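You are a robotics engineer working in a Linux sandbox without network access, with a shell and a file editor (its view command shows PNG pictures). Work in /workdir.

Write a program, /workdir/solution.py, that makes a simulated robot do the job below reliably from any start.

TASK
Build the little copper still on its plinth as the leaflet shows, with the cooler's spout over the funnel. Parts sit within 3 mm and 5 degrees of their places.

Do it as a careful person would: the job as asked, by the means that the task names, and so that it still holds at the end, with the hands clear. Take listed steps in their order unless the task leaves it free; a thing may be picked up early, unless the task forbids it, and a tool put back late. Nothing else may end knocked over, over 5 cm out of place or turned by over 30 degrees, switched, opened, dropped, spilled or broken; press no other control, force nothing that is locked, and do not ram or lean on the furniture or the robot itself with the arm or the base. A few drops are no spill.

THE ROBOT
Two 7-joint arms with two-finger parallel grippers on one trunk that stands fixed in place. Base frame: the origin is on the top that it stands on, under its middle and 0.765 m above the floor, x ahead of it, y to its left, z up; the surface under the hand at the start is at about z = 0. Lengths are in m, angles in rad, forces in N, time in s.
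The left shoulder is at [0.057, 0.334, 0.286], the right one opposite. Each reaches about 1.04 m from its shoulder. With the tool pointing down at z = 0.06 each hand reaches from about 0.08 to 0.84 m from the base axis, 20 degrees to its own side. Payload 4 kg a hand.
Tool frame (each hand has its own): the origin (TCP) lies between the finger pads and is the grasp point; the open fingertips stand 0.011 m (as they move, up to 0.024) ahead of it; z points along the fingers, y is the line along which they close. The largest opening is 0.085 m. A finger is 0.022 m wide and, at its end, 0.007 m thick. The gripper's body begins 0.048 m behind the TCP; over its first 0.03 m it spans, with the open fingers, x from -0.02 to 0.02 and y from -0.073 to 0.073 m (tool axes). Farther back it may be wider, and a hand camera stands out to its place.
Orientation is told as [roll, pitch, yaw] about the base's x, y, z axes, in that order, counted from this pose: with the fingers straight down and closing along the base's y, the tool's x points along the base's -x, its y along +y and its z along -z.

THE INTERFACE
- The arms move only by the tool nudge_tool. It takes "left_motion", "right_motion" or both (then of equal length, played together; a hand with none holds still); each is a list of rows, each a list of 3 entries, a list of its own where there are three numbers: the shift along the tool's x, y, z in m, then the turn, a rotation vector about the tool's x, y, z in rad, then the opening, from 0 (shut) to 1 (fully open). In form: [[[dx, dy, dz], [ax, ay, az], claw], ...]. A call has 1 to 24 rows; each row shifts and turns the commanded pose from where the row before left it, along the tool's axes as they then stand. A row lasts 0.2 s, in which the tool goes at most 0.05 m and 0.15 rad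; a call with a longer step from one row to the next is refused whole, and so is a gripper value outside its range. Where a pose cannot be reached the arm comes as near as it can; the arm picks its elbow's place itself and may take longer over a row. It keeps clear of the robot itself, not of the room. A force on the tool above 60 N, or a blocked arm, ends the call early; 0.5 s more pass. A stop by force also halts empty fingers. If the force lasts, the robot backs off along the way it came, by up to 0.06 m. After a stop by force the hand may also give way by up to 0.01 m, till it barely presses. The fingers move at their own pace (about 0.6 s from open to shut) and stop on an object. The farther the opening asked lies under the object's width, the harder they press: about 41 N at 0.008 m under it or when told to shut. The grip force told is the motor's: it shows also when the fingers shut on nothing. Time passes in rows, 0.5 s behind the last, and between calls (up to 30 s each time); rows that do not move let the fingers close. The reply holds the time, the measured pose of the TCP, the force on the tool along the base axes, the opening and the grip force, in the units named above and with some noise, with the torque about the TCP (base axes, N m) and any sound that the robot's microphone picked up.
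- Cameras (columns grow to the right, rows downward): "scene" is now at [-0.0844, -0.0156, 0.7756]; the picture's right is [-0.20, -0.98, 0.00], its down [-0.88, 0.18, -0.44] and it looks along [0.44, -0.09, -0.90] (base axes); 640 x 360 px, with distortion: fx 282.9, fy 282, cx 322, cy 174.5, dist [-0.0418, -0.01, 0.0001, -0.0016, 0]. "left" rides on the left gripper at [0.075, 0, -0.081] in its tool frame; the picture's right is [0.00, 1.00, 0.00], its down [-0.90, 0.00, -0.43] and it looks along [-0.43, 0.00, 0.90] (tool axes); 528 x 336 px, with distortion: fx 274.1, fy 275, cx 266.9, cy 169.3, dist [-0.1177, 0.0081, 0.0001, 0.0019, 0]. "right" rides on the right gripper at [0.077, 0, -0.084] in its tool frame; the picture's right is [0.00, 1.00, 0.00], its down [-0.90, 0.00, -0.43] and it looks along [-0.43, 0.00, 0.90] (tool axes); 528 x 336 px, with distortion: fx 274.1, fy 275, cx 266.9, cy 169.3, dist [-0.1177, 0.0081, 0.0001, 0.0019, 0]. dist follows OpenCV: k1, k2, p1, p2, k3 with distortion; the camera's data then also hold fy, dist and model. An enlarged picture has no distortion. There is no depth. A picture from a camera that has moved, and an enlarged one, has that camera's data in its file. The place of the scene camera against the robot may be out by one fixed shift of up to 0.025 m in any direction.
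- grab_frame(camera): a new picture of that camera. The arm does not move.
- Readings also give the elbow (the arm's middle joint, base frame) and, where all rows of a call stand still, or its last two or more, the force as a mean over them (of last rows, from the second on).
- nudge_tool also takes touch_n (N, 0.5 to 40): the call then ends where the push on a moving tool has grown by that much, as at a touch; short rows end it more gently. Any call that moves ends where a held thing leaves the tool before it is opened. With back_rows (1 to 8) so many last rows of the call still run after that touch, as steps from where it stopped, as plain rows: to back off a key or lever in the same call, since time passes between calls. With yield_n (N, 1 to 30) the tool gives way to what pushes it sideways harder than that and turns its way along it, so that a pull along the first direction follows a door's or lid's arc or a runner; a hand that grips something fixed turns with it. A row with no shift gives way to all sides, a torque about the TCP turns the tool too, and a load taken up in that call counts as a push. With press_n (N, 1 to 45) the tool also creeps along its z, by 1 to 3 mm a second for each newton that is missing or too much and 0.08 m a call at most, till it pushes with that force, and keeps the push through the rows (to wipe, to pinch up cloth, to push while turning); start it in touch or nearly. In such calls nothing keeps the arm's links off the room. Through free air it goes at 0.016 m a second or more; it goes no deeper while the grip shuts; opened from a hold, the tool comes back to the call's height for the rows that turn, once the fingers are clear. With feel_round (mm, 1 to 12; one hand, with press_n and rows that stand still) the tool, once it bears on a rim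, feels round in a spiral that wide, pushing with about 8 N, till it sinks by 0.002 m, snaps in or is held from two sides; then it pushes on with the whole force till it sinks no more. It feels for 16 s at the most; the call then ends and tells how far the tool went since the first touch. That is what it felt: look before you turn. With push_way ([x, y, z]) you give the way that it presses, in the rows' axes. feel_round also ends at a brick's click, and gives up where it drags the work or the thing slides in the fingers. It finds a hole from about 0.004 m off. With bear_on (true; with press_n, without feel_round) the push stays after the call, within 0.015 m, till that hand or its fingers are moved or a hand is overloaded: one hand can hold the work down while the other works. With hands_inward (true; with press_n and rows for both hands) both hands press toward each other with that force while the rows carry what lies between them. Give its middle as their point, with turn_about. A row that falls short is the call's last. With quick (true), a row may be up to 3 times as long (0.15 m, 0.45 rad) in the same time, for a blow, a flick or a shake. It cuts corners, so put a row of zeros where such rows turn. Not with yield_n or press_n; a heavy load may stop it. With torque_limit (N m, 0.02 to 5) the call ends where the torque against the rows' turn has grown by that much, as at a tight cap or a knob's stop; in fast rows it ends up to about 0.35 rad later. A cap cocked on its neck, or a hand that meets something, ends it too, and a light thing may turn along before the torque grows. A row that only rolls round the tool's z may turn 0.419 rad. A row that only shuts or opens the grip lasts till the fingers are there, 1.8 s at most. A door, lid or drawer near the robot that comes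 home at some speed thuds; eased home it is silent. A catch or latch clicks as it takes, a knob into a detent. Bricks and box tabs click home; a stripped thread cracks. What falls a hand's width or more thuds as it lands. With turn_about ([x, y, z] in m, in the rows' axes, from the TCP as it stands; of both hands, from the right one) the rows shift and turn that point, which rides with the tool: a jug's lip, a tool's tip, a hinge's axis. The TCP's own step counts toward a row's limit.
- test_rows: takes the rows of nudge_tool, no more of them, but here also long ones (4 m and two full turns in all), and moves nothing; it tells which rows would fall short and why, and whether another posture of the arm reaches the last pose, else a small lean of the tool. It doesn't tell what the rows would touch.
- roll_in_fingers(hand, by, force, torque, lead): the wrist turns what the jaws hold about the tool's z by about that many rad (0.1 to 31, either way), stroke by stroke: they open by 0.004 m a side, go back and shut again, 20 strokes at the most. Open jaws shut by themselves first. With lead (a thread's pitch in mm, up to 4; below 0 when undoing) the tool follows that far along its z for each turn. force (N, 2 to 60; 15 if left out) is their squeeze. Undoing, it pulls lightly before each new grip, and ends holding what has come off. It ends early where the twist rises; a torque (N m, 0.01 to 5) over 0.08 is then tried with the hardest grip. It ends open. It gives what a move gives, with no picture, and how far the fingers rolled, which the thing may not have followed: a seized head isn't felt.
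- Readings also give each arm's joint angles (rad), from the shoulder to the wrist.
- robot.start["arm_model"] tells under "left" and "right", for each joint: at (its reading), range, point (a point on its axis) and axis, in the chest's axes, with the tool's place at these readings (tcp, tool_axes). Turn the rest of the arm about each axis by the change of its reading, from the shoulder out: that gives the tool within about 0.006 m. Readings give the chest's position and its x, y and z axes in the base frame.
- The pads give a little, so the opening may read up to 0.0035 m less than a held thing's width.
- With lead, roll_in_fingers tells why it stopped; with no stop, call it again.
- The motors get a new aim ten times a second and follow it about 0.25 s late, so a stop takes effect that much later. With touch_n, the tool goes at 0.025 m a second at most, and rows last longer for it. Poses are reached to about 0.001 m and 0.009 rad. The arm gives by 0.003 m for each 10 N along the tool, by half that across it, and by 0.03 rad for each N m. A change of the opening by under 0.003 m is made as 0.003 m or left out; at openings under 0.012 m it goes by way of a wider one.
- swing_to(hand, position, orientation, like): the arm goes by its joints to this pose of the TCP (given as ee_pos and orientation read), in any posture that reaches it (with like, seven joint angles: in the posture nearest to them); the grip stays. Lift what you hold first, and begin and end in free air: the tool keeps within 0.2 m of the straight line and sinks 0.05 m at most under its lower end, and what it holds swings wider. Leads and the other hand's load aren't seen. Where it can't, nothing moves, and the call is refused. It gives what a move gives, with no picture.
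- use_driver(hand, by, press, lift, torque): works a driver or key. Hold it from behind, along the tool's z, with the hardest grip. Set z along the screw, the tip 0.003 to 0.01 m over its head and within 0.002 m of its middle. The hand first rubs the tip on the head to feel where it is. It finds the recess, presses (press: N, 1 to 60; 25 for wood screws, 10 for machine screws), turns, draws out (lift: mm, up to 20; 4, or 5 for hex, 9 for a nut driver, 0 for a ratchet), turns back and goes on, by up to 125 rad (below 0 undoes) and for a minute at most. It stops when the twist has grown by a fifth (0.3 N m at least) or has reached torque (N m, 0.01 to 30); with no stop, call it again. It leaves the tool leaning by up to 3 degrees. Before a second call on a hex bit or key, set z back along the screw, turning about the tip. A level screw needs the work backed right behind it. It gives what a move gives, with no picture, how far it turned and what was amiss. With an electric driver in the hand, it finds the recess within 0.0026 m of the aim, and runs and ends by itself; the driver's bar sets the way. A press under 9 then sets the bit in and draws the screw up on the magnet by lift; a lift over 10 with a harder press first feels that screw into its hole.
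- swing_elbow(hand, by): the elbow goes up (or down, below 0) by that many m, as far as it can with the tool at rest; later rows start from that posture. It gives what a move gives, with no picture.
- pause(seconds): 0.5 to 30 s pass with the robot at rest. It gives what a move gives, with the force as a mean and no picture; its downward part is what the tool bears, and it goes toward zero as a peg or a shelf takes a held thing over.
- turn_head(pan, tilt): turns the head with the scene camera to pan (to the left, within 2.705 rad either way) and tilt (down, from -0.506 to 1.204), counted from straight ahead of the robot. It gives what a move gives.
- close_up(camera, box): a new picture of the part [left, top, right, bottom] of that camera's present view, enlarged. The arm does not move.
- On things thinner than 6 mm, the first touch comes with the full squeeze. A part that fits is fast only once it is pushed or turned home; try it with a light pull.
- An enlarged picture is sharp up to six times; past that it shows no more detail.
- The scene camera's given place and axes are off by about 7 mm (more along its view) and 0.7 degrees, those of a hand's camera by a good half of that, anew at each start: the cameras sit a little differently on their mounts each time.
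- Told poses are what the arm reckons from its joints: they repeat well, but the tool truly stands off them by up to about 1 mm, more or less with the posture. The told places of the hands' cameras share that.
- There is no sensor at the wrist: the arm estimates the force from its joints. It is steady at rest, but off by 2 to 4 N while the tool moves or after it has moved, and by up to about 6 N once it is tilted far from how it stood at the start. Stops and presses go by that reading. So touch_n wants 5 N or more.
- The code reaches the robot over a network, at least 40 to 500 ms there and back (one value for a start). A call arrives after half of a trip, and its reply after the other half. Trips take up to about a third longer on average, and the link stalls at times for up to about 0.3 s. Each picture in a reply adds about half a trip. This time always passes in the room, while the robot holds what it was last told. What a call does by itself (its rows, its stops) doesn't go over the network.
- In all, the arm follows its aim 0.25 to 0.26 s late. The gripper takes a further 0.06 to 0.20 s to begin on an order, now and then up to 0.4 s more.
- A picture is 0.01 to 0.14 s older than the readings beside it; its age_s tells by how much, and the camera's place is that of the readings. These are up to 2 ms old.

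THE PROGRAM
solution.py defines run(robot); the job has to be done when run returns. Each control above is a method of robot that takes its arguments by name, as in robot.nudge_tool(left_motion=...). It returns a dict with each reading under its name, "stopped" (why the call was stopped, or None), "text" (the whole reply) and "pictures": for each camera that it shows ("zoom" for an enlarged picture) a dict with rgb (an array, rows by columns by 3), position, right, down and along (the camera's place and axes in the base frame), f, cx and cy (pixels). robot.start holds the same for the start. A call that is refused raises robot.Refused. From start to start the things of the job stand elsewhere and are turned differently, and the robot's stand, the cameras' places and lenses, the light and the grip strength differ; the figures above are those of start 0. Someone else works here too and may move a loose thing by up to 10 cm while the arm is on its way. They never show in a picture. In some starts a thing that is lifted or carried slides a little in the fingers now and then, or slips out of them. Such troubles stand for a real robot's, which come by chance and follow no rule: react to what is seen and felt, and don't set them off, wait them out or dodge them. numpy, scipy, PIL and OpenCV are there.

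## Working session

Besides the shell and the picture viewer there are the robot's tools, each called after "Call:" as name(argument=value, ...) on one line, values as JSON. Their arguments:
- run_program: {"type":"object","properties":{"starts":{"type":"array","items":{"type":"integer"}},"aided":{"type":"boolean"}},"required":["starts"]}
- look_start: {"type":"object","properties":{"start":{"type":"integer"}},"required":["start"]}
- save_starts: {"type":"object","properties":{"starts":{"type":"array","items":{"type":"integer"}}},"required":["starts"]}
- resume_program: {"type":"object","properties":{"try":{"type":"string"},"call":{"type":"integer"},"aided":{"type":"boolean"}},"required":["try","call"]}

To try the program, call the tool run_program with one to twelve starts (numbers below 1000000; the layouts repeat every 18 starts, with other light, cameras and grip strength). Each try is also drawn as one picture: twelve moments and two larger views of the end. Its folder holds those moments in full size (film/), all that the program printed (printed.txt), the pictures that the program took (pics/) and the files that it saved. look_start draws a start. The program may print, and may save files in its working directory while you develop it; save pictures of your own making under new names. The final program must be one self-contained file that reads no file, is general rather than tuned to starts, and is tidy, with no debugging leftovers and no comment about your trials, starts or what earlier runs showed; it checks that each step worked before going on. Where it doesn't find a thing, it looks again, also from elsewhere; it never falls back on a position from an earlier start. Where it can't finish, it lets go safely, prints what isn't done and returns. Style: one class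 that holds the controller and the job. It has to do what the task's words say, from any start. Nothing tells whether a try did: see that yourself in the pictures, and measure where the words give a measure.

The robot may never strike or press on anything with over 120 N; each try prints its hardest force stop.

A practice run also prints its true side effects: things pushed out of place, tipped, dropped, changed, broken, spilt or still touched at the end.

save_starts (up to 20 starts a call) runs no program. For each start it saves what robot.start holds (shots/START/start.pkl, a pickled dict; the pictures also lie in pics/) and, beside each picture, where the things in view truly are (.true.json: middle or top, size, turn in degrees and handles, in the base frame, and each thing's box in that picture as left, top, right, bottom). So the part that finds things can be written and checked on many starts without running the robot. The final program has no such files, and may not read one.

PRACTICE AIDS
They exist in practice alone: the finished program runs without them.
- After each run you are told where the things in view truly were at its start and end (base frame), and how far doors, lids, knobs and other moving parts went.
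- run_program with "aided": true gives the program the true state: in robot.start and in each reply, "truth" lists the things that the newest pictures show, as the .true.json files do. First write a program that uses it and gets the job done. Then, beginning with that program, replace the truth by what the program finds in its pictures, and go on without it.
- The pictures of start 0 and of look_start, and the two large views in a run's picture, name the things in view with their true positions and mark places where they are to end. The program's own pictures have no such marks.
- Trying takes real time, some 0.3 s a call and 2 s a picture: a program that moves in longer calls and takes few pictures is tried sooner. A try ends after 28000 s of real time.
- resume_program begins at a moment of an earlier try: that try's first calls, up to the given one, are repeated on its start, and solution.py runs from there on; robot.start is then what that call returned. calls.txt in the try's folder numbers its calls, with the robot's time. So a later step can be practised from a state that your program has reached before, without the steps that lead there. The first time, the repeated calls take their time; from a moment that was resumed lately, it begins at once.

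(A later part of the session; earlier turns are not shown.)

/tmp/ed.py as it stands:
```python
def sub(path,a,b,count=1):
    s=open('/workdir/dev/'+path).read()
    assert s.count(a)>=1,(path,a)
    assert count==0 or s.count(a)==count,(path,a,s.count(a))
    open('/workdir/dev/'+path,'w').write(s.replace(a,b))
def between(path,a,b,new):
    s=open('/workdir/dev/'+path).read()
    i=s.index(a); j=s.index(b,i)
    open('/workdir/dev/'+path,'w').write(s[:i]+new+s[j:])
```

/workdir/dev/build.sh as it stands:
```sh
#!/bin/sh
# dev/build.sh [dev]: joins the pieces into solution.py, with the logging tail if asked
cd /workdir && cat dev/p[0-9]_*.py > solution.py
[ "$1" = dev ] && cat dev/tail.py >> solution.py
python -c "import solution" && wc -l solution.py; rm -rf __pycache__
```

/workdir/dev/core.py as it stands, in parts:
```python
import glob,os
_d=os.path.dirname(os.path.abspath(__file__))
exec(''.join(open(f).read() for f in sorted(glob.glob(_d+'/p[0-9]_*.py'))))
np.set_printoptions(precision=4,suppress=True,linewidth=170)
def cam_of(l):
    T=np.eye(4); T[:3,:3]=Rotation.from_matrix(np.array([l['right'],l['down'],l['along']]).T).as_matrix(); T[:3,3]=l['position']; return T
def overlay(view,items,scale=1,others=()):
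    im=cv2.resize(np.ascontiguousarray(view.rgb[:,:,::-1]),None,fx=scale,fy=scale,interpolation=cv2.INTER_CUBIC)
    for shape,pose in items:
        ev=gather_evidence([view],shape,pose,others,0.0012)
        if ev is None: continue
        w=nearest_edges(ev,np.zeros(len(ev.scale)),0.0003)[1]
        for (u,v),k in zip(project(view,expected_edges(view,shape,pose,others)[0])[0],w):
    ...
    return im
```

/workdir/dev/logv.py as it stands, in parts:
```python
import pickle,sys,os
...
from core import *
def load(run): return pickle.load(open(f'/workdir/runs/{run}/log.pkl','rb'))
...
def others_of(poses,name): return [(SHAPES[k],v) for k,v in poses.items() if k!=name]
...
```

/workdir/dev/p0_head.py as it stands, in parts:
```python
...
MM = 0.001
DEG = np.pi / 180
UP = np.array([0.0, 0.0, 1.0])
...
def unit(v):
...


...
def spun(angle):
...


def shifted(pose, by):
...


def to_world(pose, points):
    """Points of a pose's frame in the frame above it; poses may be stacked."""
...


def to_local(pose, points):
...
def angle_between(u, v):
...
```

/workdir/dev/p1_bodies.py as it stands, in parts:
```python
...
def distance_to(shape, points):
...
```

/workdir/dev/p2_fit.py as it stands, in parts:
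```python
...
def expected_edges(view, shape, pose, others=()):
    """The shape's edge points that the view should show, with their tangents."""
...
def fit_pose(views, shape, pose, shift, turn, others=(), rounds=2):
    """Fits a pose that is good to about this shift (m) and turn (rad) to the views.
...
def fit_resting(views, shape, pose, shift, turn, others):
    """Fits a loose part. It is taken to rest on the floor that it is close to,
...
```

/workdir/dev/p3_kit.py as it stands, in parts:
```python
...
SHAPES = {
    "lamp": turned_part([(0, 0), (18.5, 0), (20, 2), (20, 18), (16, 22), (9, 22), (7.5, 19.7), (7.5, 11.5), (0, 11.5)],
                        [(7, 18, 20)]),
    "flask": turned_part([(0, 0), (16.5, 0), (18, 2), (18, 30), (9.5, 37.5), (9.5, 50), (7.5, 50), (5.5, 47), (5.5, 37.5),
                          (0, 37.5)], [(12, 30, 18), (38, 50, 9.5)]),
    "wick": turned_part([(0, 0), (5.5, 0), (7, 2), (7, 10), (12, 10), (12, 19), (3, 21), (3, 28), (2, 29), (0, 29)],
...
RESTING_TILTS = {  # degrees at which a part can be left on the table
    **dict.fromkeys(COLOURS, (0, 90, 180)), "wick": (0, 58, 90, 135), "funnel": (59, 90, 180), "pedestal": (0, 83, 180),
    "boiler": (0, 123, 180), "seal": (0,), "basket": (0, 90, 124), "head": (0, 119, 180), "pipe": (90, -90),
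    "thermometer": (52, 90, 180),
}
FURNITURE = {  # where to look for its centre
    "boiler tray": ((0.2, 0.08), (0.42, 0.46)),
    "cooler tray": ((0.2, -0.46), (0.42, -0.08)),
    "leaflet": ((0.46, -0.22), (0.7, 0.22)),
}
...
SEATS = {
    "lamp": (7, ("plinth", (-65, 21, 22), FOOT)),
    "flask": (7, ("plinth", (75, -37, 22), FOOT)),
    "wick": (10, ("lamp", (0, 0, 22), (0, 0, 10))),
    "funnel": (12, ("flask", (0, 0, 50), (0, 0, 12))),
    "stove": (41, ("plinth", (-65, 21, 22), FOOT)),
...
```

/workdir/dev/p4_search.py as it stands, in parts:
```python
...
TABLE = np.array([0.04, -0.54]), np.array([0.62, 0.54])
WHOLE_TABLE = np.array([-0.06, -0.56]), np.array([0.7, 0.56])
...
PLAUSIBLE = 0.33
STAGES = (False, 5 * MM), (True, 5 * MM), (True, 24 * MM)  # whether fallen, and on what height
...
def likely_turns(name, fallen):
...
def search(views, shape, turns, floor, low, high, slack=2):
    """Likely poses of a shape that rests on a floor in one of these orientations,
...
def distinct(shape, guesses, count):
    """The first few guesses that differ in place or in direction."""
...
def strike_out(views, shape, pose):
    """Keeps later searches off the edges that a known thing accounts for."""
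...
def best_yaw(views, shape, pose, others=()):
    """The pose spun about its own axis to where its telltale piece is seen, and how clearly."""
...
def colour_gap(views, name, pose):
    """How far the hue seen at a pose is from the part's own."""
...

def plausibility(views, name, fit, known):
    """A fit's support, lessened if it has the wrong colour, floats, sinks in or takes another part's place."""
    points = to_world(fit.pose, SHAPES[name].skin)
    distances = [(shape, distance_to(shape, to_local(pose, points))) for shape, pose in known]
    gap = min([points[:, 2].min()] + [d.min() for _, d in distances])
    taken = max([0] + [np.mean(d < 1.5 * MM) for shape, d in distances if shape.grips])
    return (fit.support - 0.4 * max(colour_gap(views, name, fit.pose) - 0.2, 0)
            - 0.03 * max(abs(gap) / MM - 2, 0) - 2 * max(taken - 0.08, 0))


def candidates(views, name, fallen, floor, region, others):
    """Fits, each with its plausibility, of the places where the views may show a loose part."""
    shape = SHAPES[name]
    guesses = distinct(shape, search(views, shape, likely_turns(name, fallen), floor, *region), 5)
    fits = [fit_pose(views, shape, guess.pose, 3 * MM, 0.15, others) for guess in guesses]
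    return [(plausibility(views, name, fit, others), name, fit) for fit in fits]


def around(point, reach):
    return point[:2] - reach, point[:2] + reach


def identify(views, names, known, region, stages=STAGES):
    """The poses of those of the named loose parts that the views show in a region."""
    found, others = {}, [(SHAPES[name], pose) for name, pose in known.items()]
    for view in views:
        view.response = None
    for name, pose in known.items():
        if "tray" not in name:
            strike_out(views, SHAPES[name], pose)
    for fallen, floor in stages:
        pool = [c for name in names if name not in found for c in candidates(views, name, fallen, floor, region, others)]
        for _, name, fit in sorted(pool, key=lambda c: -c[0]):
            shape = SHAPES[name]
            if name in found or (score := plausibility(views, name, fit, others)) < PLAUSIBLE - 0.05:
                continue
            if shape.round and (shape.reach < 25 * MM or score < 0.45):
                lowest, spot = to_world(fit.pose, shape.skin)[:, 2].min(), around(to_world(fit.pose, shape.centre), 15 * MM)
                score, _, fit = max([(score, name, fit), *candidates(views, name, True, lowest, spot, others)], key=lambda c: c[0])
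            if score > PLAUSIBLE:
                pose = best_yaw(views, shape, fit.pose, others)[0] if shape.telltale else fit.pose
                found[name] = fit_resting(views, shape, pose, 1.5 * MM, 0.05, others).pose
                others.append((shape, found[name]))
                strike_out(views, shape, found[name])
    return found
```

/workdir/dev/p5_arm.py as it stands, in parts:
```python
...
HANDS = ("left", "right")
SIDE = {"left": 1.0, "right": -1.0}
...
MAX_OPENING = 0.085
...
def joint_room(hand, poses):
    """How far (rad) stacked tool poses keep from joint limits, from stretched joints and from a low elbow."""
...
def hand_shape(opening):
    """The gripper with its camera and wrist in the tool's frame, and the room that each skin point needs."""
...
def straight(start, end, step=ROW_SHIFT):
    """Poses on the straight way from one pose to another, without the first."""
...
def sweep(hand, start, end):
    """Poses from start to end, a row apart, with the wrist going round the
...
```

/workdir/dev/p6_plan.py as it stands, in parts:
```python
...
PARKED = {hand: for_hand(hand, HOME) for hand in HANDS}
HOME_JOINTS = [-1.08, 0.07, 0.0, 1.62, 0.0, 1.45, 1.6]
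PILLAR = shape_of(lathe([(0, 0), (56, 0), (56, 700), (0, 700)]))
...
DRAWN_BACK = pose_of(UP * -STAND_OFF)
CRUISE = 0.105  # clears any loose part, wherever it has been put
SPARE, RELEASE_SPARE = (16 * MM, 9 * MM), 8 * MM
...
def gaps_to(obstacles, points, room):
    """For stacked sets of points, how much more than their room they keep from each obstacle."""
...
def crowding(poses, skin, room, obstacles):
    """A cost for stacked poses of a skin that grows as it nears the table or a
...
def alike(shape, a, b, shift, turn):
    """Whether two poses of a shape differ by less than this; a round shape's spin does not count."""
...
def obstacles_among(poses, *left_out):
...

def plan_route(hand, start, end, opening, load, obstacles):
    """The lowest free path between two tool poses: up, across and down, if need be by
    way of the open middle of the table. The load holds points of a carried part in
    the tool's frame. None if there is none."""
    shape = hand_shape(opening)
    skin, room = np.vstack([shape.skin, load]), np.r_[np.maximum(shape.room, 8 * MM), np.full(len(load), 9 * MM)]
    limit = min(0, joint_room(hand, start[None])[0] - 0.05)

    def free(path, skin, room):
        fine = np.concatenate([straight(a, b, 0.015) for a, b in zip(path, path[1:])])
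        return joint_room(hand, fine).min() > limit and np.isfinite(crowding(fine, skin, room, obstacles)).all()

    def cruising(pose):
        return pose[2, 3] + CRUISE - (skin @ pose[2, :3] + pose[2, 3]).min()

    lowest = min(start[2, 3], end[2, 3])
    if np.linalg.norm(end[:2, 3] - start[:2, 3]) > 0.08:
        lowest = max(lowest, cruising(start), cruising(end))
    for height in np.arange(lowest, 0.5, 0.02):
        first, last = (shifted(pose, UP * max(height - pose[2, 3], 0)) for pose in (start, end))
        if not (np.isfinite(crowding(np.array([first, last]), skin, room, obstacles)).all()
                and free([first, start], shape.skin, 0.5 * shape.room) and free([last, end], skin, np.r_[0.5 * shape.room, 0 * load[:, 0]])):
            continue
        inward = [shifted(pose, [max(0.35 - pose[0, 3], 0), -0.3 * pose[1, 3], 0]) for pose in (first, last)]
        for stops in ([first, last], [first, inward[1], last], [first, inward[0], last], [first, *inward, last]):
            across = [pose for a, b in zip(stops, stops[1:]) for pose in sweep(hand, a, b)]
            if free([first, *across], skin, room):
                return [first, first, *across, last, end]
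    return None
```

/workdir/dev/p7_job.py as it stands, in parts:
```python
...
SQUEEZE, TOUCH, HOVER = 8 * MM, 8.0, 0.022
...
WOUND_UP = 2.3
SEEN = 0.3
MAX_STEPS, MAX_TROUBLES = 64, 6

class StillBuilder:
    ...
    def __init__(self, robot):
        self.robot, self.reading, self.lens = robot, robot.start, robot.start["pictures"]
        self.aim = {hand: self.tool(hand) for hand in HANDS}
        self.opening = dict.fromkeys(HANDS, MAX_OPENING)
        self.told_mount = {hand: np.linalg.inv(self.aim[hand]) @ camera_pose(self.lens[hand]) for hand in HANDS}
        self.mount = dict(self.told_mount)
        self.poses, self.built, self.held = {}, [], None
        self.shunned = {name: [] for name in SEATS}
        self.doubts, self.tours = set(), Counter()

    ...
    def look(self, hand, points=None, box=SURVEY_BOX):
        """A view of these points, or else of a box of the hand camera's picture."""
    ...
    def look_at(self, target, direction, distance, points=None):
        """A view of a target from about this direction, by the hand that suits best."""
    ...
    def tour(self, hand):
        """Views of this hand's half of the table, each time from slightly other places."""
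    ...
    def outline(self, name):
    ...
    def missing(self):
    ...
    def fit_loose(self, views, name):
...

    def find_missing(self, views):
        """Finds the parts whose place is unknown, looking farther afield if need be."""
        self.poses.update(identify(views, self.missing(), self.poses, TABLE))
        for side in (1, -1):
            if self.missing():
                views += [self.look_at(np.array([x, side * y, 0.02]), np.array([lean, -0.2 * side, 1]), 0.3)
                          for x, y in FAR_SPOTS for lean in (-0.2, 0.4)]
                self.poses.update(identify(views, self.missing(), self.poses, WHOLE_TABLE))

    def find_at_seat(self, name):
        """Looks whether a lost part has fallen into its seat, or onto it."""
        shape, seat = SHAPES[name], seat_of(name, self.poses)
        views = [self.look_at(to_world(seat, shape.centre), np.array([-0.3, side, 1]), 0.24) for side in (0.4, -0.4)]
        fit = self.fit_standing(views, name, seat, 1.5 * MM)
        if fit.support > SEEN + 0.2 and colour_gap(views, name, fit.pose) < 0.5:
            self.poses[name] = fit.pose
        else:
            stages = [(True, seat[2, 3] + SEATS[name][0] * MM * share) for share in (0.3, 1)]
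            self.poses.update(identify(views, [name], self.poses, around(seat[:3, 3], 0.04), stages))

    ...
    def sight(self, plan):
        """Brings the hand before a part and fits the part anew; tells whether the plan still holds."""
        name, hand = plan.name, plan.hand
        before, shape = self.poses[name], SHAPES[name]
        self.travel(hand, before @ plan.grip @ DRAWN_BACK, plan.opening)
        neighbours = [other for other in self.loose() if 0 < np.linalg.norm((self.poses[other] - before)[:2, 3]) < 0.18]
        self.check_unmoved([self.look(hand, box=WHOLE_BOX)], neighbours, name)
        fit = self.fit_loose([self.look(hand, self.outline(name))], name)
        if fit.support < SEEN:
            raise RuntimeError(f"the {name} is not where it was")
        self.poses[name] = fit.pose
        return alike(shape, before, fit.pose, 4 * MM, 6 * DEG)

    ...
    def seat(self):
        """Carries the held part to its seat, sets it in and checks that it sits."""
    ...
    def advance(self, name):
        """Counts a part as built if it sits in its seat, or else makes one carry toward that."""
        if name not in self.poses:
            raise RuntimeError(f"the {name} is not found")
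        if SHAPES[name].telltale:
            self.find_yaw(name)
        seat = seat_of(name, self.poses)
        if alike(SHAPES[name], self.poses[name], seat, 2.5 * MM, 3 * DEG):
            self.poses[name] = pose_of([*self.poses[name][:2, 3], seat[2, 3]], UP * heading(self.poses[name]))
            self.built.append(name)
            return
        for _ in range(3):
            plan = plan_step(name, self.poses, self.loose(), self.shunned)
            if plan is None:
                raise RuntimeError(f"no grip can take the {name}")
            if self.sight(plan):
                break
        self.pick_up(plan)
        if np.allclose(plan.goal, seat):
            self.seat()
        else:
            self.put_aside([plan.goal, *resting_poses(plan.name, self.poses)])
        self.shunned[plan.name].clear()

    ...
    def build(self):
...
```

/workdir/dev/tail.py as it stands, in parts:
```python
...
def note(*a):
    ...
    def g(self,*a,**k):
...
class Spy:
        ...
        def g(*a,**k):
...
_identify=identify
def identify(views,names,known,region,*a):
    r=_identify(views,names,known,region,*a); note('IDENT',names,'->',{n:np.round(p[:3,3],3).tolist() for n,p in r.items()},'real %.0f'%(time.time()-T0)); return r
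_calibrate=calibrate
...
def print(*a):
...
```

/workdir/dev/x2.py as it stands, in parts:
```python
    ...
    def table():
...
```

View /tmp/o.png

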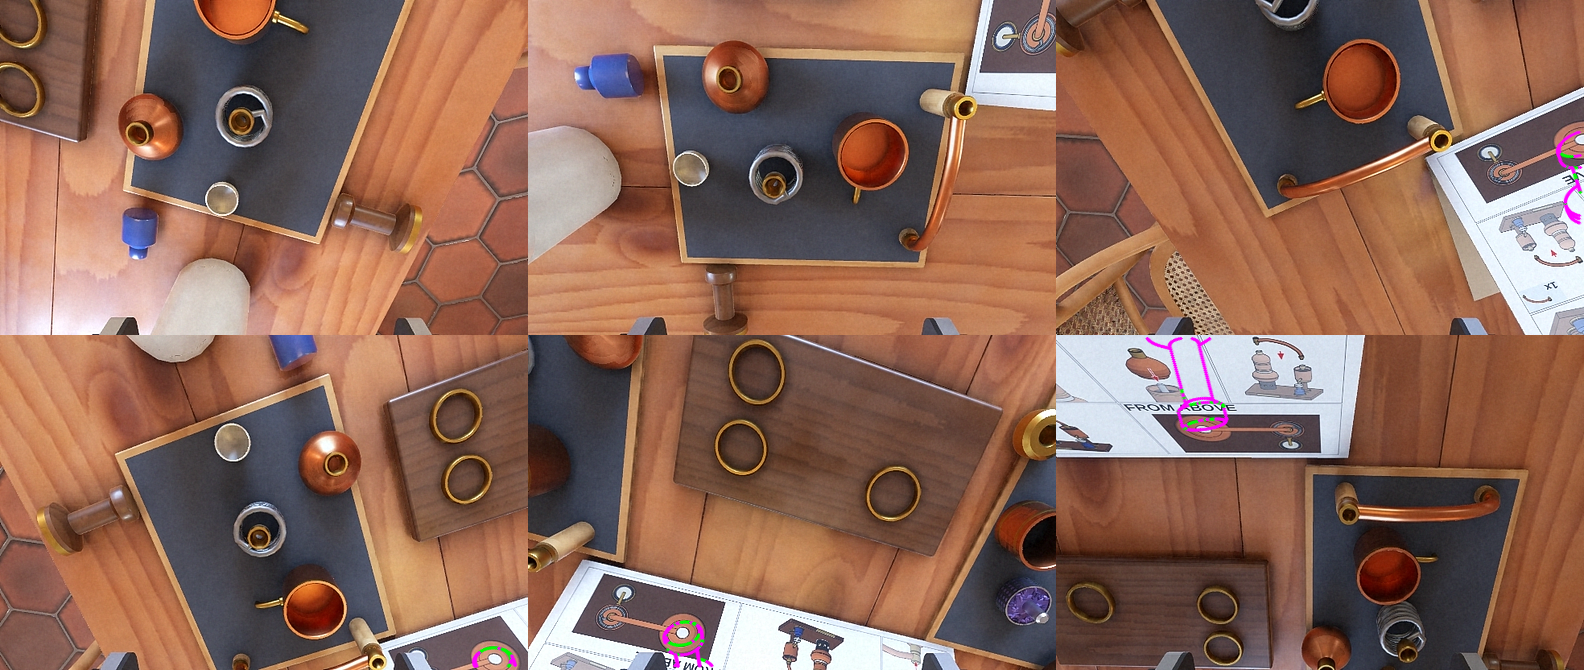

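```bash
cd /tmp && export OMP_NUM_THREADS=1 OPENBLAS_NUM_THREADS=1 && python - <<'EOF'
from ed import *
between('p4_search.py',"def plausibility(","def around(",'''def plausibility(views, name, fit, known):
    """A fit's support, lessened if it has the wrong colour, floats, sinks in, takes
    another part's place or is mostly hidden."""
    points = to_world(fit.pose, SHAPES[name].skin)
    distances = [(shape, distance_to(shape, to_local(pose, points))) for shape, pose in known]
    gap = min([points[:, 2].min()] + [d.min() for _, d in distances])
    taken = max([0] + [np.mean(d < 1.5 * MM) for shape, d in distances if shape.grips])
    shown = fit.count / (1 + sum(len(expected_edges(view, SHAPES[name], fit.pose)[0]) for view in views))
    return (fit.support - 0.4 * max(colour_gap(views, name, fit.pose) - 0.2, 0)
            - 0.03 * max(abs(gap) / MM - 2, 0) - 2 * max(taken - 0.08, 0) - max(0.5 - shown, 0))


def candidates(views, name, fallen, floor, region, others):
    """Fits of the places where the views may show a loose part."""
    shape = SHAPES[name]
    guesses = distinct(shape, search(views, shape, likely_turns(name, fallen), floor, *region), 5)
    return [fit_pose(views, shape, guess.pose, 3 * MM, 0.15, others) for guess in guesses]


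''')
s=open('/workdir/dev/p4_search.py').read()
s=s[:s.index("def identify(")]+'''def identify(views, names, known, refuted, region, stages=STAGES):
    """The fits of those of the named loose parts that the views show in a region.
    A place counts for less where a close look has refuted the part before."""
    def rated(name, fit):
        doubts = sum(alike(SHAPES[name], fit.pose, pose, 0.03, np.inf) for pose in refuted[name])
        return Record(name=name, fit=fit, score=plausibility(views, name, fit, others) - 0.15 * doubts)

    found, others = {}, [(SHAPES[name], pose) for name, pose in known.items()]
    for view in views:
        view.response = None
    for name, pose in known.items():
        if "tray" not in name:
            strike_out(views, SHAPES[name], pose)
    for fallen, floor in stages:
        pool = [rated(name, fit) for name in names if name not in found for fit in candidates(views, name, fallen, floor, region, others)]
        for best in sorted(pool, key=lambda c: -c.score):
            name, shape = best.name, SHAPES[best.name]
            if name in found or (best := rated(name, best.fit)).score < PLAUSIBLE - 0.05:
                continue
            if shape.round and (shape.reach < 25 * MM or best.score < 0.45):
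                lowest, spot = to_world(best.fit.pose, shape.skin)[:, 2].min(), around(to_world(best.fit.pose, shape.centre), 15 * MM)
                best = max([best] + [rated(name, fit) for fit in candidates(views, name, True, lowest, spot, others)], key=lambda c: c.score)
            if best.score > PLAUSIBLE:
                pose = best_yaw(views, shape, best.fit.pose, others)[0] if shape.telltale else best.fit.pose
                found[name] = Record(pose=fit_resting(views, shape, pose, 1.5 * MM, 0.05, others).pose, score=best.score)
                others.append((shape, found[name].pose))
                strike_out(views, shape, found[name].pose)
    return found
'''
open('/workdir/dev/p4_search.py','w').write(s)
EOF
cat > /tmp/idt.py <<'EOF'
import sys; sys.path.insert(0,'/workdir/dev')
from logv import *
from collections import defaultdict
import time
for run in sys.argv[1:]:
    L=load(run); t0=time.time()
    views=[view({**p,'camera':p['tool']@L['mount'][p['hand']]}) for p in L['pics'][:14]]
    first=next(p for p in L['pics'] if len(p['poses'])>=4)
    known={k:first['poses'][k] for k in ('plinth',*FURNITURE)}
    truth=L['pics'][19]['truth']
    f=identify(views,list(SEATS),known,defaultdict(list),TABLE)
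    out=[]
    for n in SEATS:
        if n not in f: out.append(n+' MISSING'); continue
        e=np.linalg.norm(to_world(f[n].pose,SHAPES[n].centre)-truth[n]['centre'])*1000 if n in truth else -1
        dt=angle_between(f[n].pose[:3,2],UP)/DEG-truth[n]['tilt'] if n in truth else 0
        out.append('%s %.2f'%(n[:4],f[n].score)+(' !e%.0f/t%.0f'%(e,dt) if e>5 or abs(dt)>5 else ''))
    print(run,'%.0fs'%(time.time()-t0),' '.join(out),flush=True)
EOF
cd /workdir; (python /tmp/idt.py 018_start3 018_start4 018_start5 013_start0 014_start1 > /tmp/a.txt 2>&1 &) ; python /tmp/idt.py 018_start9 018_start11 018_start12 013_start10 014_start2; sleep 15; cat /tmp/a.txt
```

```text
018_start9 88s lamp 0.49 flas 0.63 wick 0.62 funn 0.71 stov 0.45 pede 0.67 boil 0.52 tub 0.58 seal 0.49 coil 0.53 colu 0.48 bask 0.50 head 0.62 pipe 0.53 ther 0.54
018_start11 61s lamp 0.70 flas 0.53 wick 0.73 funn 0.70 stov 0.58 pede 0.64 boil 0.64 tub 0.62 seal 0.66 coil 0.50 colu 0.66 bask 0.61 head 0.60 pipe 0.54 ther 0.69 !e2/t7
018_start12 65s lamp 0.70 flas 0.46 wick 0.72 funn 0.59 stov 0.56 pede 0.55 boil 0.61 tub 0.53 seal 0.72 coil 0.47 colu 0.74 bask 0.65 head 0.52 pipe 0.46 ther 0.77
013_start10 66s lamp 0.67 flas 0.42 wick 0.70 funn 0.54 stov 0.47 pede 0.46 boil 0.57 tub 0.49 seal 0.62 coil 0.43 colu 0.64 bask 0.50 head 0.48 pipe 0.44 ther 0.81
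014_start2 89s lamp 0.60 flas 0.53 wick 0.67 funn 0.65 stov 0.47 pede 0.61 boil 0.48 tub 0.62 seal 0.61 coil 0.45 colu 0.62 bask 0.54 head 0.61 pipe 0.54 ther 0.72
018_start3 105s lamp 0.67 flas 0.69 wick 0.61 funn 0.79 stov 0.55 pede 0.60 boil 0.67 tub 0.65 seal 0.70 coil 0.51 colu 0.68 bask 0.64 head 0.68 pipe 0.51 ther 0.62
018_start4 78s lamp 0.59 flas 0.63 wick 0.44 funn 0.70 stov 0.62 pede 0.65 boil 0.68 tub 0.59 seal 0.54 coil 0.54 colu 0.63 bask 0.57 head 0.65 pipe 0.49 ther 0.57
018_start5 96s lamp 0.67 flas 0.61 wick 0.64 funn 0.63 stov 0.53 pede 0.56 boil 0.57 tub 0.52 seal 0.70 coil 0.54 colu 0.60 bask 0.60 head 0.60 pipe 0.57 ther 0.76
013_start0 68s lamp 0.73 flas 0.56 wick 0.63 funn 0.70 stov 0.55 pede 0.47 boil 0.61 tub 0.61 seal 0.69 coil 0.45 colu 0.73 bask 0.62 head 0.56 pipe 0.54 ther 0.70
```

```bash
cd /tmp && export OMP_NUM_THREADS=1 OPENBLAS_NUM_THREADS=1 && cat /tmp/a.txt | tail -1; python - <<'EOF'
from ed import *
s=open('/workdir/dev/p6_plan.py').read()
s=s[:s.index("def plan_route(")]+'''def plan_route(hand, start, end, opening, load, obstacles):
    """The lowest free path between two tool poses: up, across and down, if need be by
    way of the open middle of the table. The load holds points of a carried part in
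    the tool's frame. None if there is none."""
    shape = hand_shape(opening)
    skin, room = np.vstack([shape.skin, load]), np.r_[np.maximum(shape.room, 8 * MM), np.full(len(load), 9 * MM)]
    limit = min(0, joint_room(hand, start[None])[0] - 0.05)

    def free(path, first_room, last_room):
        fine = np.concatenate([straight(a, b, 0.015) for a, b in zip(path, path[1:])])
        rooms = np.linspace(first_room, last_room, len(fine) + 1)[1:]
        return joint_room(hand, fine).min() > limit and np.isfinite(crowding(fine, skin, rooms, obstacles)).all()

    def over(pose, height, load_room):
        """A free pose at this height, straight over a pose or else slanting toward the open table."""
        tight, snug = (np.r_[0.5 * shape.room, np.full(len(load), r)] for r in (load_room, 0))
        inward = unit(np.r_[OPEN_SPOT * [1, SIDE[hand]] - pose[:2, 3], 0])
        for drift in (0, 0.04, 0.1, 0.18):
            top = shifted(pose, UP * max(height - pose[2, 3], 0) + inward * drift)
            if free([top, top], room, room) and (free([top, pose], room, snug) if drift else free([top, pose], tight, tight)):
                return top
        return None

    def cruising(pose):
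        return pose[2, 3] + CRUISE - (skin @ pose[2, :3] + pose[2, 3]).min()

    lowest = min(start[2, 3], end[2, 3])
    if np.linalg.norm(end[:2, 3] - start[:2, 3]) > 0.08:
        lowest = max(lowest, cruising(start), cruising(end))
    for height in np.arange(lowest, 0.5, 0.02):
        if (first := over(start, height, -0.01)) is None or (last := over(end, height, 0)) is None:
            continue
        inward = [shifted(pose, [max(0.35 - pose[0, 3], 0), -0.3 * pose[1, 3], 0]) for pose in (first, last)]
        for stops in ([first, last], [first, inward[1], last], [first, inward[0], last], [first, *inward, last]):
            across = [pose for a, b in zip(stops, stops[1:]) for pose in sweep(hand, a, b)]
            if free([first, *across], room, room):
                return [first, first, *across, last, end]
    return None
'''
open('/workdir/dev/p6_plan.py','w').write(s)
sub('p6_plan.py',"CRUISE = 0.105","OPEN_SPOT = np.array([0.4, 0.15])\nCRUISE = 0.105")
sub('p7_job.py',"""        self.shunned = {name: [] for name in SEATS}
""","""        self.shunned, self.refuted = ({name: [] for name in SEATS} for _ in range(2))
""")
between('p7_job.py',"    def find_missing(self","    def find_at_seat",'''    def confirm(self, name, view=None):
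        """Fits a loose part anew in a close view and tells whether it is there; if not, it counts as missing."""
        shape = SHAPES[name]
        view = view or self.look_at(to_world(self.poses[name], shape.centre), np.array([0.2, 0, 1]), 0.22, self.outline(name))
        fit = self.fit_loose([view], name)
        if plausibility([view], name, fit, self.others(name)) < SEEN - 0.05:
            self.refuted[name].append(self.poses.pop(name))
            return False
        self.poses[name] = fit.pose
        return True

    def pick_out(self, views, names, region, stages=STAGES):
        """Seeks these parts in the views, and takes a close look at each doubtful find."""
        found = identify(views, names, self.poses, self.refuted, region, stages)
        self.poses.update({name: find.pose for name, find in found.items()})
        for name, find in found.items():
            if find.score < CERTAIN:
                self.confirm(name)

    def find_missing(self, views):
        """Finds the parts whose place is unknown, looking farther afield if need be."""
        self.pick_out(views, self.missing(), TABLE)
        for side in (1, -1):
            if self.missing():
                views += [self.look_at(np.array([x, side * y, 0.02]), np.array([lean, -0.2 * side, 1]), 0.3)
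                          for x, y in FAR_SPOTS for lean in (-0.2, 0.4)]
                self.pick_out(views, self.missing(), WHOLE_TABLE)

''')
sub('p7_job.py',"self.poses.update(identify(views, [name], self.poses, around(seat[:3, 3], 0.04), stages))","self.pick_out(views, [name], around(seat[:3, 3], 0.04), stages)")
sub('p7_job.py',"SEEN = 0.3\n","SEEN, CERTAIN = 0.3, 0.44\n")
sub('p7_job.py',"""        fit = self.fit_loose([self.look(hand, self.outline(name))], name)
        if fit.support < SEEN:
            raise RuntimeError(f"the {name} is not where it was")
        self.poses[name] = fit.pose
        return alike(shape, before, fit.pose, 4 * MM, 6 * DEG)""","""        if not self.confirm(name, self.look(hand, self.outline(name))):
            raise RuntimeError(f"the {name} is not where it was")
        return alike(shape, before, self.poses[name], 4 * MM, 6 * DEG)""")
sub('p7_job.py',"""                raise RuntimeError(f"no grip can take the {name}")""","""                raise RuntimeError(f"no grip can take the {name}" if self.confirm(name) else f"the {name} is not where it was")""")
sub('tail.py',"""def identify(views,names,known,region,*a):
    r=_identify(views,names,known,region,*a); note('IDENT',names,'->',{n:np.round(p[:3,3],3).tolist() for n,p in r.items()}""","""def identify(views,names,*a):
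    r=_identify(views,names,*a); note('IDENT',len(names),'->',{n:(np.round(p.pose[:3,3],3).tolist(),round(float(p.score),2)) for n,p in r.items()}""")
EOF
cat > /tmp/pl.py <<'EOF'
import sys; sys.path.insert(0,'/workdir/dev')
from logv import *
import re
res={}
for run in sys.argv[1:]:
    L=load(run); lines=open(f'/workdir/runs/{run}/log.txt').read().split('\n')
    for a,b in zip(lines,lines[1:]):
        m=re.search(r'look . #(\d+) f (\d+)',a); n=re.search(r' loose (\w+)',b)
        if m and n and int(m[2])>430:
            p=L['pics'][int(m[1])]; v=view(p); name=n[1]; oth=others_of(p['poses'],name)
            f=fit_resting([v],SHAPES[name],p['poses'][name],2*MM,0.06,oth)
            res.setdefault(name,[]).append('%.2f/%.2f'%(f.support,plausibility([v],name,f,oth)))
for k,v in res.items(): print(k,' '.join(v))
EOF
cd /workdir; dev/build.sh dev; python /tmp/pl.py 018_start3 018_start4 018_start5 018_start9 018_start11 018_start12 013_start0 013_start10 014_start1 014_start2
```

```text
014_start1 66s lamp 0.68 flas 0.63 wick 0.71 funn 0.69 stov 0.50 pede 0.65 boil 0.65 tub 0.57 !e27/t0 seal 0.73 coil 0.48 colu 0.66 bask 0.55 head 0.57 pipe 0.55 ther 0.75
1792 solution.py
lamp 0.80/0.80 0.79/0.79 0.80/0.80 0.73/0.73 0.79/0.79 0.72/0.72 0.77/0.77 0.67/0.67 0.77/0.77 0.73/0.72
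flask 0.73/0.73 0.71/0.71 0.71/0.69 0.74/0.74 0.76/0.76 0.70/0.67 0.68/0.68 0.66/0.66 0.78/0.78 0.66/0.66 0.76/0.76 0.81/0.81
wick 0.85/0.85 0.76/0.76 0.73/0.73 0.83/0.83 0.85/0.85 0.84/0.84 0.84/0.84 0.86/0.86 0.88/0.88 0.71/0.71 0.81/0.81 0.74/0.74 0.79/0.79
funnel 0.85/0.85 0.87/0.87 0.84/0.84 0.86/0.86 0.81/0.81 0.87/0.87 0.87/0.87 0.85/0.84 0.80/0.80
stove 0.85/0.85 0.82/0.82 0.88/0.88 0.77/0.77 0.81/0.81 0.88/0.88 0.66/0.66 0.84/0.84 0.76/0.76
pedestal 0.74/0.74 0.76/0.76 0.77/0.77 0.75/0.75 0.59/0.59 0.76/0.76 0.71/0.71
boiler 0.72/0.70 0.74/0.74 0.80/0.80 0.77/0.77 0.71/0.71 0.76/0.74 0.72/0.71
tub 0.69/0.69 0.71/0.61 0.70/0.68 0.76/0.76 0.63/0.63 0.63/0.63 0.75/0.75 0.75/0.61 0.65/0.65
seal 0.84/0.84 0.80/0.80 0.76/0.76 0.78/0.78 0.69/0.69 0.73/0.73 0.71/0.71
coil 0.50/0.50 0.56/0.56 0.58/0.58 0.50/0.37 0.53/0.53 0.52/0.52 0.45/0.33 0.53/0.53 0.53/0.53
column 0.71/0.71 0.65/0.64 0.66/0.66 0.78/0.78 0.60/0.60 0.78/0.68 0.65/0.65
basket 0.80/0.80 0.73/0.73 0.82/0.82 0.79/0.79 0.76/0.76 0.77/0.77 0.76/0.76
head 0.69/0.69 0.72/0.72 0.67/0.67 0.63/0.63 0.61/0.61 0.62/0.62 0.65/0.65
pipe 0.58/0.58 0.63/0.63 0.58/0.58 0.53/0.53 0.53/0.53 0.53/0.53
thermometer 0.88/0.88 0.87/0.87 0.80/0.80 0.84/0.84 0.83/0.83 0.78/0.78 0.66/0.66 0.83/0.83
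```

```bash
cd /workdir && export OMP_NUM_THREADS=1 OPENBLAS_NUM_THREADS=1 && cat > dev/fake.py <<'EOF'
"""Offline run of the job's planning with perfect perception: python dev/fake.py RUN [seed: lay some parts about at random]"""
import sys,time; sys.path.insert(0,'/workdir/dev')
from logv import *
import logv,core
class Refused(Exception): pass
class Fake(StillBuilder):
    def __init__(self,L,poses):
        self.robot=Record(Refused=Refused); self.aim=dict(PARKED); self.opening=dict.fromkeys(HANDS,MAX_OPENING)
        self.mount=self.told_mount=L['mount']; self.poses=poses; self.built=[]; self.held=None
        self.shunned,self.refuted=({n:[] for n in SEATS} for _ in range(2)); self.doubts,self.tours=set(),Counter()
        self.reading={h+'_joint angles':HOME_JOINTS for h in HANDS}; self.log=[]; self.unwinds=0; self.minroom=9
    def tool(self,h): return self.aim[h]
    def move(self,hand,stops,opening=None,step=0,**o):
        self.opening[hand]=opening or self.opening[hand]; self.aim[hand]=stops[-1]
        self.reading[hand+'_width']=self.opening[hand]+SQUEEZE-MM
        self.minroom=min(self.minroom,joint_room(hand,np.array(stops)).min())
        return True
    def can_follow(self,*a): return True
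    def unwind(self,h): self.aim[h]=PARKED[h]; self.unwinds+=1
    def look(self,hand,points=None,box=None): return Record(hand=hand)
    def check_unmoved(self,*a): pass
    def confirm(self,*a): return True
    def refit_held(self,v): return True
    def fit_standing(self,views,name,pose,shift): return Record(pose=pose,support=1,count=1000)
    def take_stock(self): self.tour('left'); self.tour('right')
    def find_yaw(self,name):
        shape,first=SHAPES[name],self.poses[name]
        for side in (0,120,240):
            self.look_at(to_world(first,shape.centre),UP+0.35*unit((first@spun(side*DEG))[:3,:2]@shape.telltale.centre[:2]),0.2)
    def lower(self,hand,place,rise): self.aim[hand]=place; return True
    def pick_up(self,plan):
        self.log.append('%s%s%s'%(plan.name[:4],plan.hand[0].upper(),'%.0f'%plan.cost)); super().pick_up(plan)
def scatter(poses,rng,count):
    for name in rng.choice(list(SEATS),count,replace=False):
        S=SHAPES[name]
        for _ in range(200):
            tilt=rng.choice(RESTING_TILTS[name]); R=Rotation.from_euler('xz',[tilt,rng.uniform(0,360)],degrees=True).as_matrix()
            c=np.array([rng.uniform(0.14,0.5),rng.uniform(-0.48,0.48),0]); P=np.eye(4); P[:3,:3]=R; P[:3,3]=c-R@S.centre
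            P[2,3]-=to_world(P,S.skin)[:,2].min()
            obs=obstacles_among(poses,name)
            for z in (0,8*MM,22*MM):
                Q=shifted(P,UP*(z+0.3*MM)); g=gaps_to(obs,to_world(Q,S.skin)[None],0)[:,0]
                if g.min()>0: break
            else: continue
            floor=[k for k,(s,_) in enumerate(obs) if g[k]<2*MM]
            if (z==0 and not floor) or (z>0 and len(floor)==1 and not obs[floor[0]][0].grips and obs[floor[0]][0] is not PILLAR and distance_to(obs[floor[0]][0],to_local(obs[floor[0]][1],c+UP*z/2))<0):
                poses[name]=shifted(P,UP*z); print('  laid',name,tilt,np.round(c[:2],2),z); break
def start_poses(L):
    if 'first' in L: return dict(L['first'])
    poses=dict(next(p for p in L['pics'] if len(p['poses'])==19)['poses'])
    return poses
if __name__=='__main__':
    for arg in sys.argv[1:]:
        run,_,seed=arg.partition(':'); L=load(run); poses=start_poses(L); t=time.time()
        if run=='018_start3':
            views=[view({**p,'camera':p['tool']@L['mount'][p['hand']]}) for p in L['pics'][:14]]
            poses['pedestal']=identify(views,['pedestal'],{k:v for k,v in poses.items() if k!='pedestal'},{'pedestal':[]},TABLE)['pedestal'].pose
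        print(arg)
        if seed: scatter(poses,np.random.default_rng(int(seed)),3)
        b=Fake(L,poses); b.build()
        print('  ',' '.join(b.log),'| unwinds',b.unwinds,'room %.2f'%b.minroom,'%.0fs'%(time.time()-t),flush=True)
EOF
(timeout 550 python dev/fake.py 018_start12 018_start4 > /tmp/a.txt 2>&1 &) ; timeout 550 python dev/fake.py 018_start5 018_start3; sleep 5; cat /tmp/a.txt
```

```text
018_start5
The still is built.
   lampR2 flasR1 wickR3 funnR9 funnR1 stovL1 pedeR2 boilL0 tubR0 sealL4 coilL1 coluL0 baskL1 headR0 pipeR0 therL1 | unwinds 0 room 0.17 44s
018_start3
The still is built.
   lampR2 flasL4 flasL2 wickR4 funnL1 stovL1 pedeR2 boilL0 tubR0 sealR4 coilR1 coluL0 baskL1 headR0 pipeR0 therR1 | unwinds 0 room 0.04 48s
018_start12
The still is built.
   lampR2 flasR1 stovL1 wickR18 wickR12 wickR8 wickR5 funnR1 stovL0 pedeL1 boilL0 tubR0 sealL4 coilR1 coluL0 baskL1 headR0 pipeR0 therL1 | unwinds 0 room 0.04 66s
018_start4
The still is built.
   lampR2 flasL4 wickR3 funnR1 stovR1 pedeR0 boilL0 tubR0 sealR4 coilR1 coluL0 baskL1 headR0 pipeR0 therL1 | unwinds 0 room 0.01 23s
```

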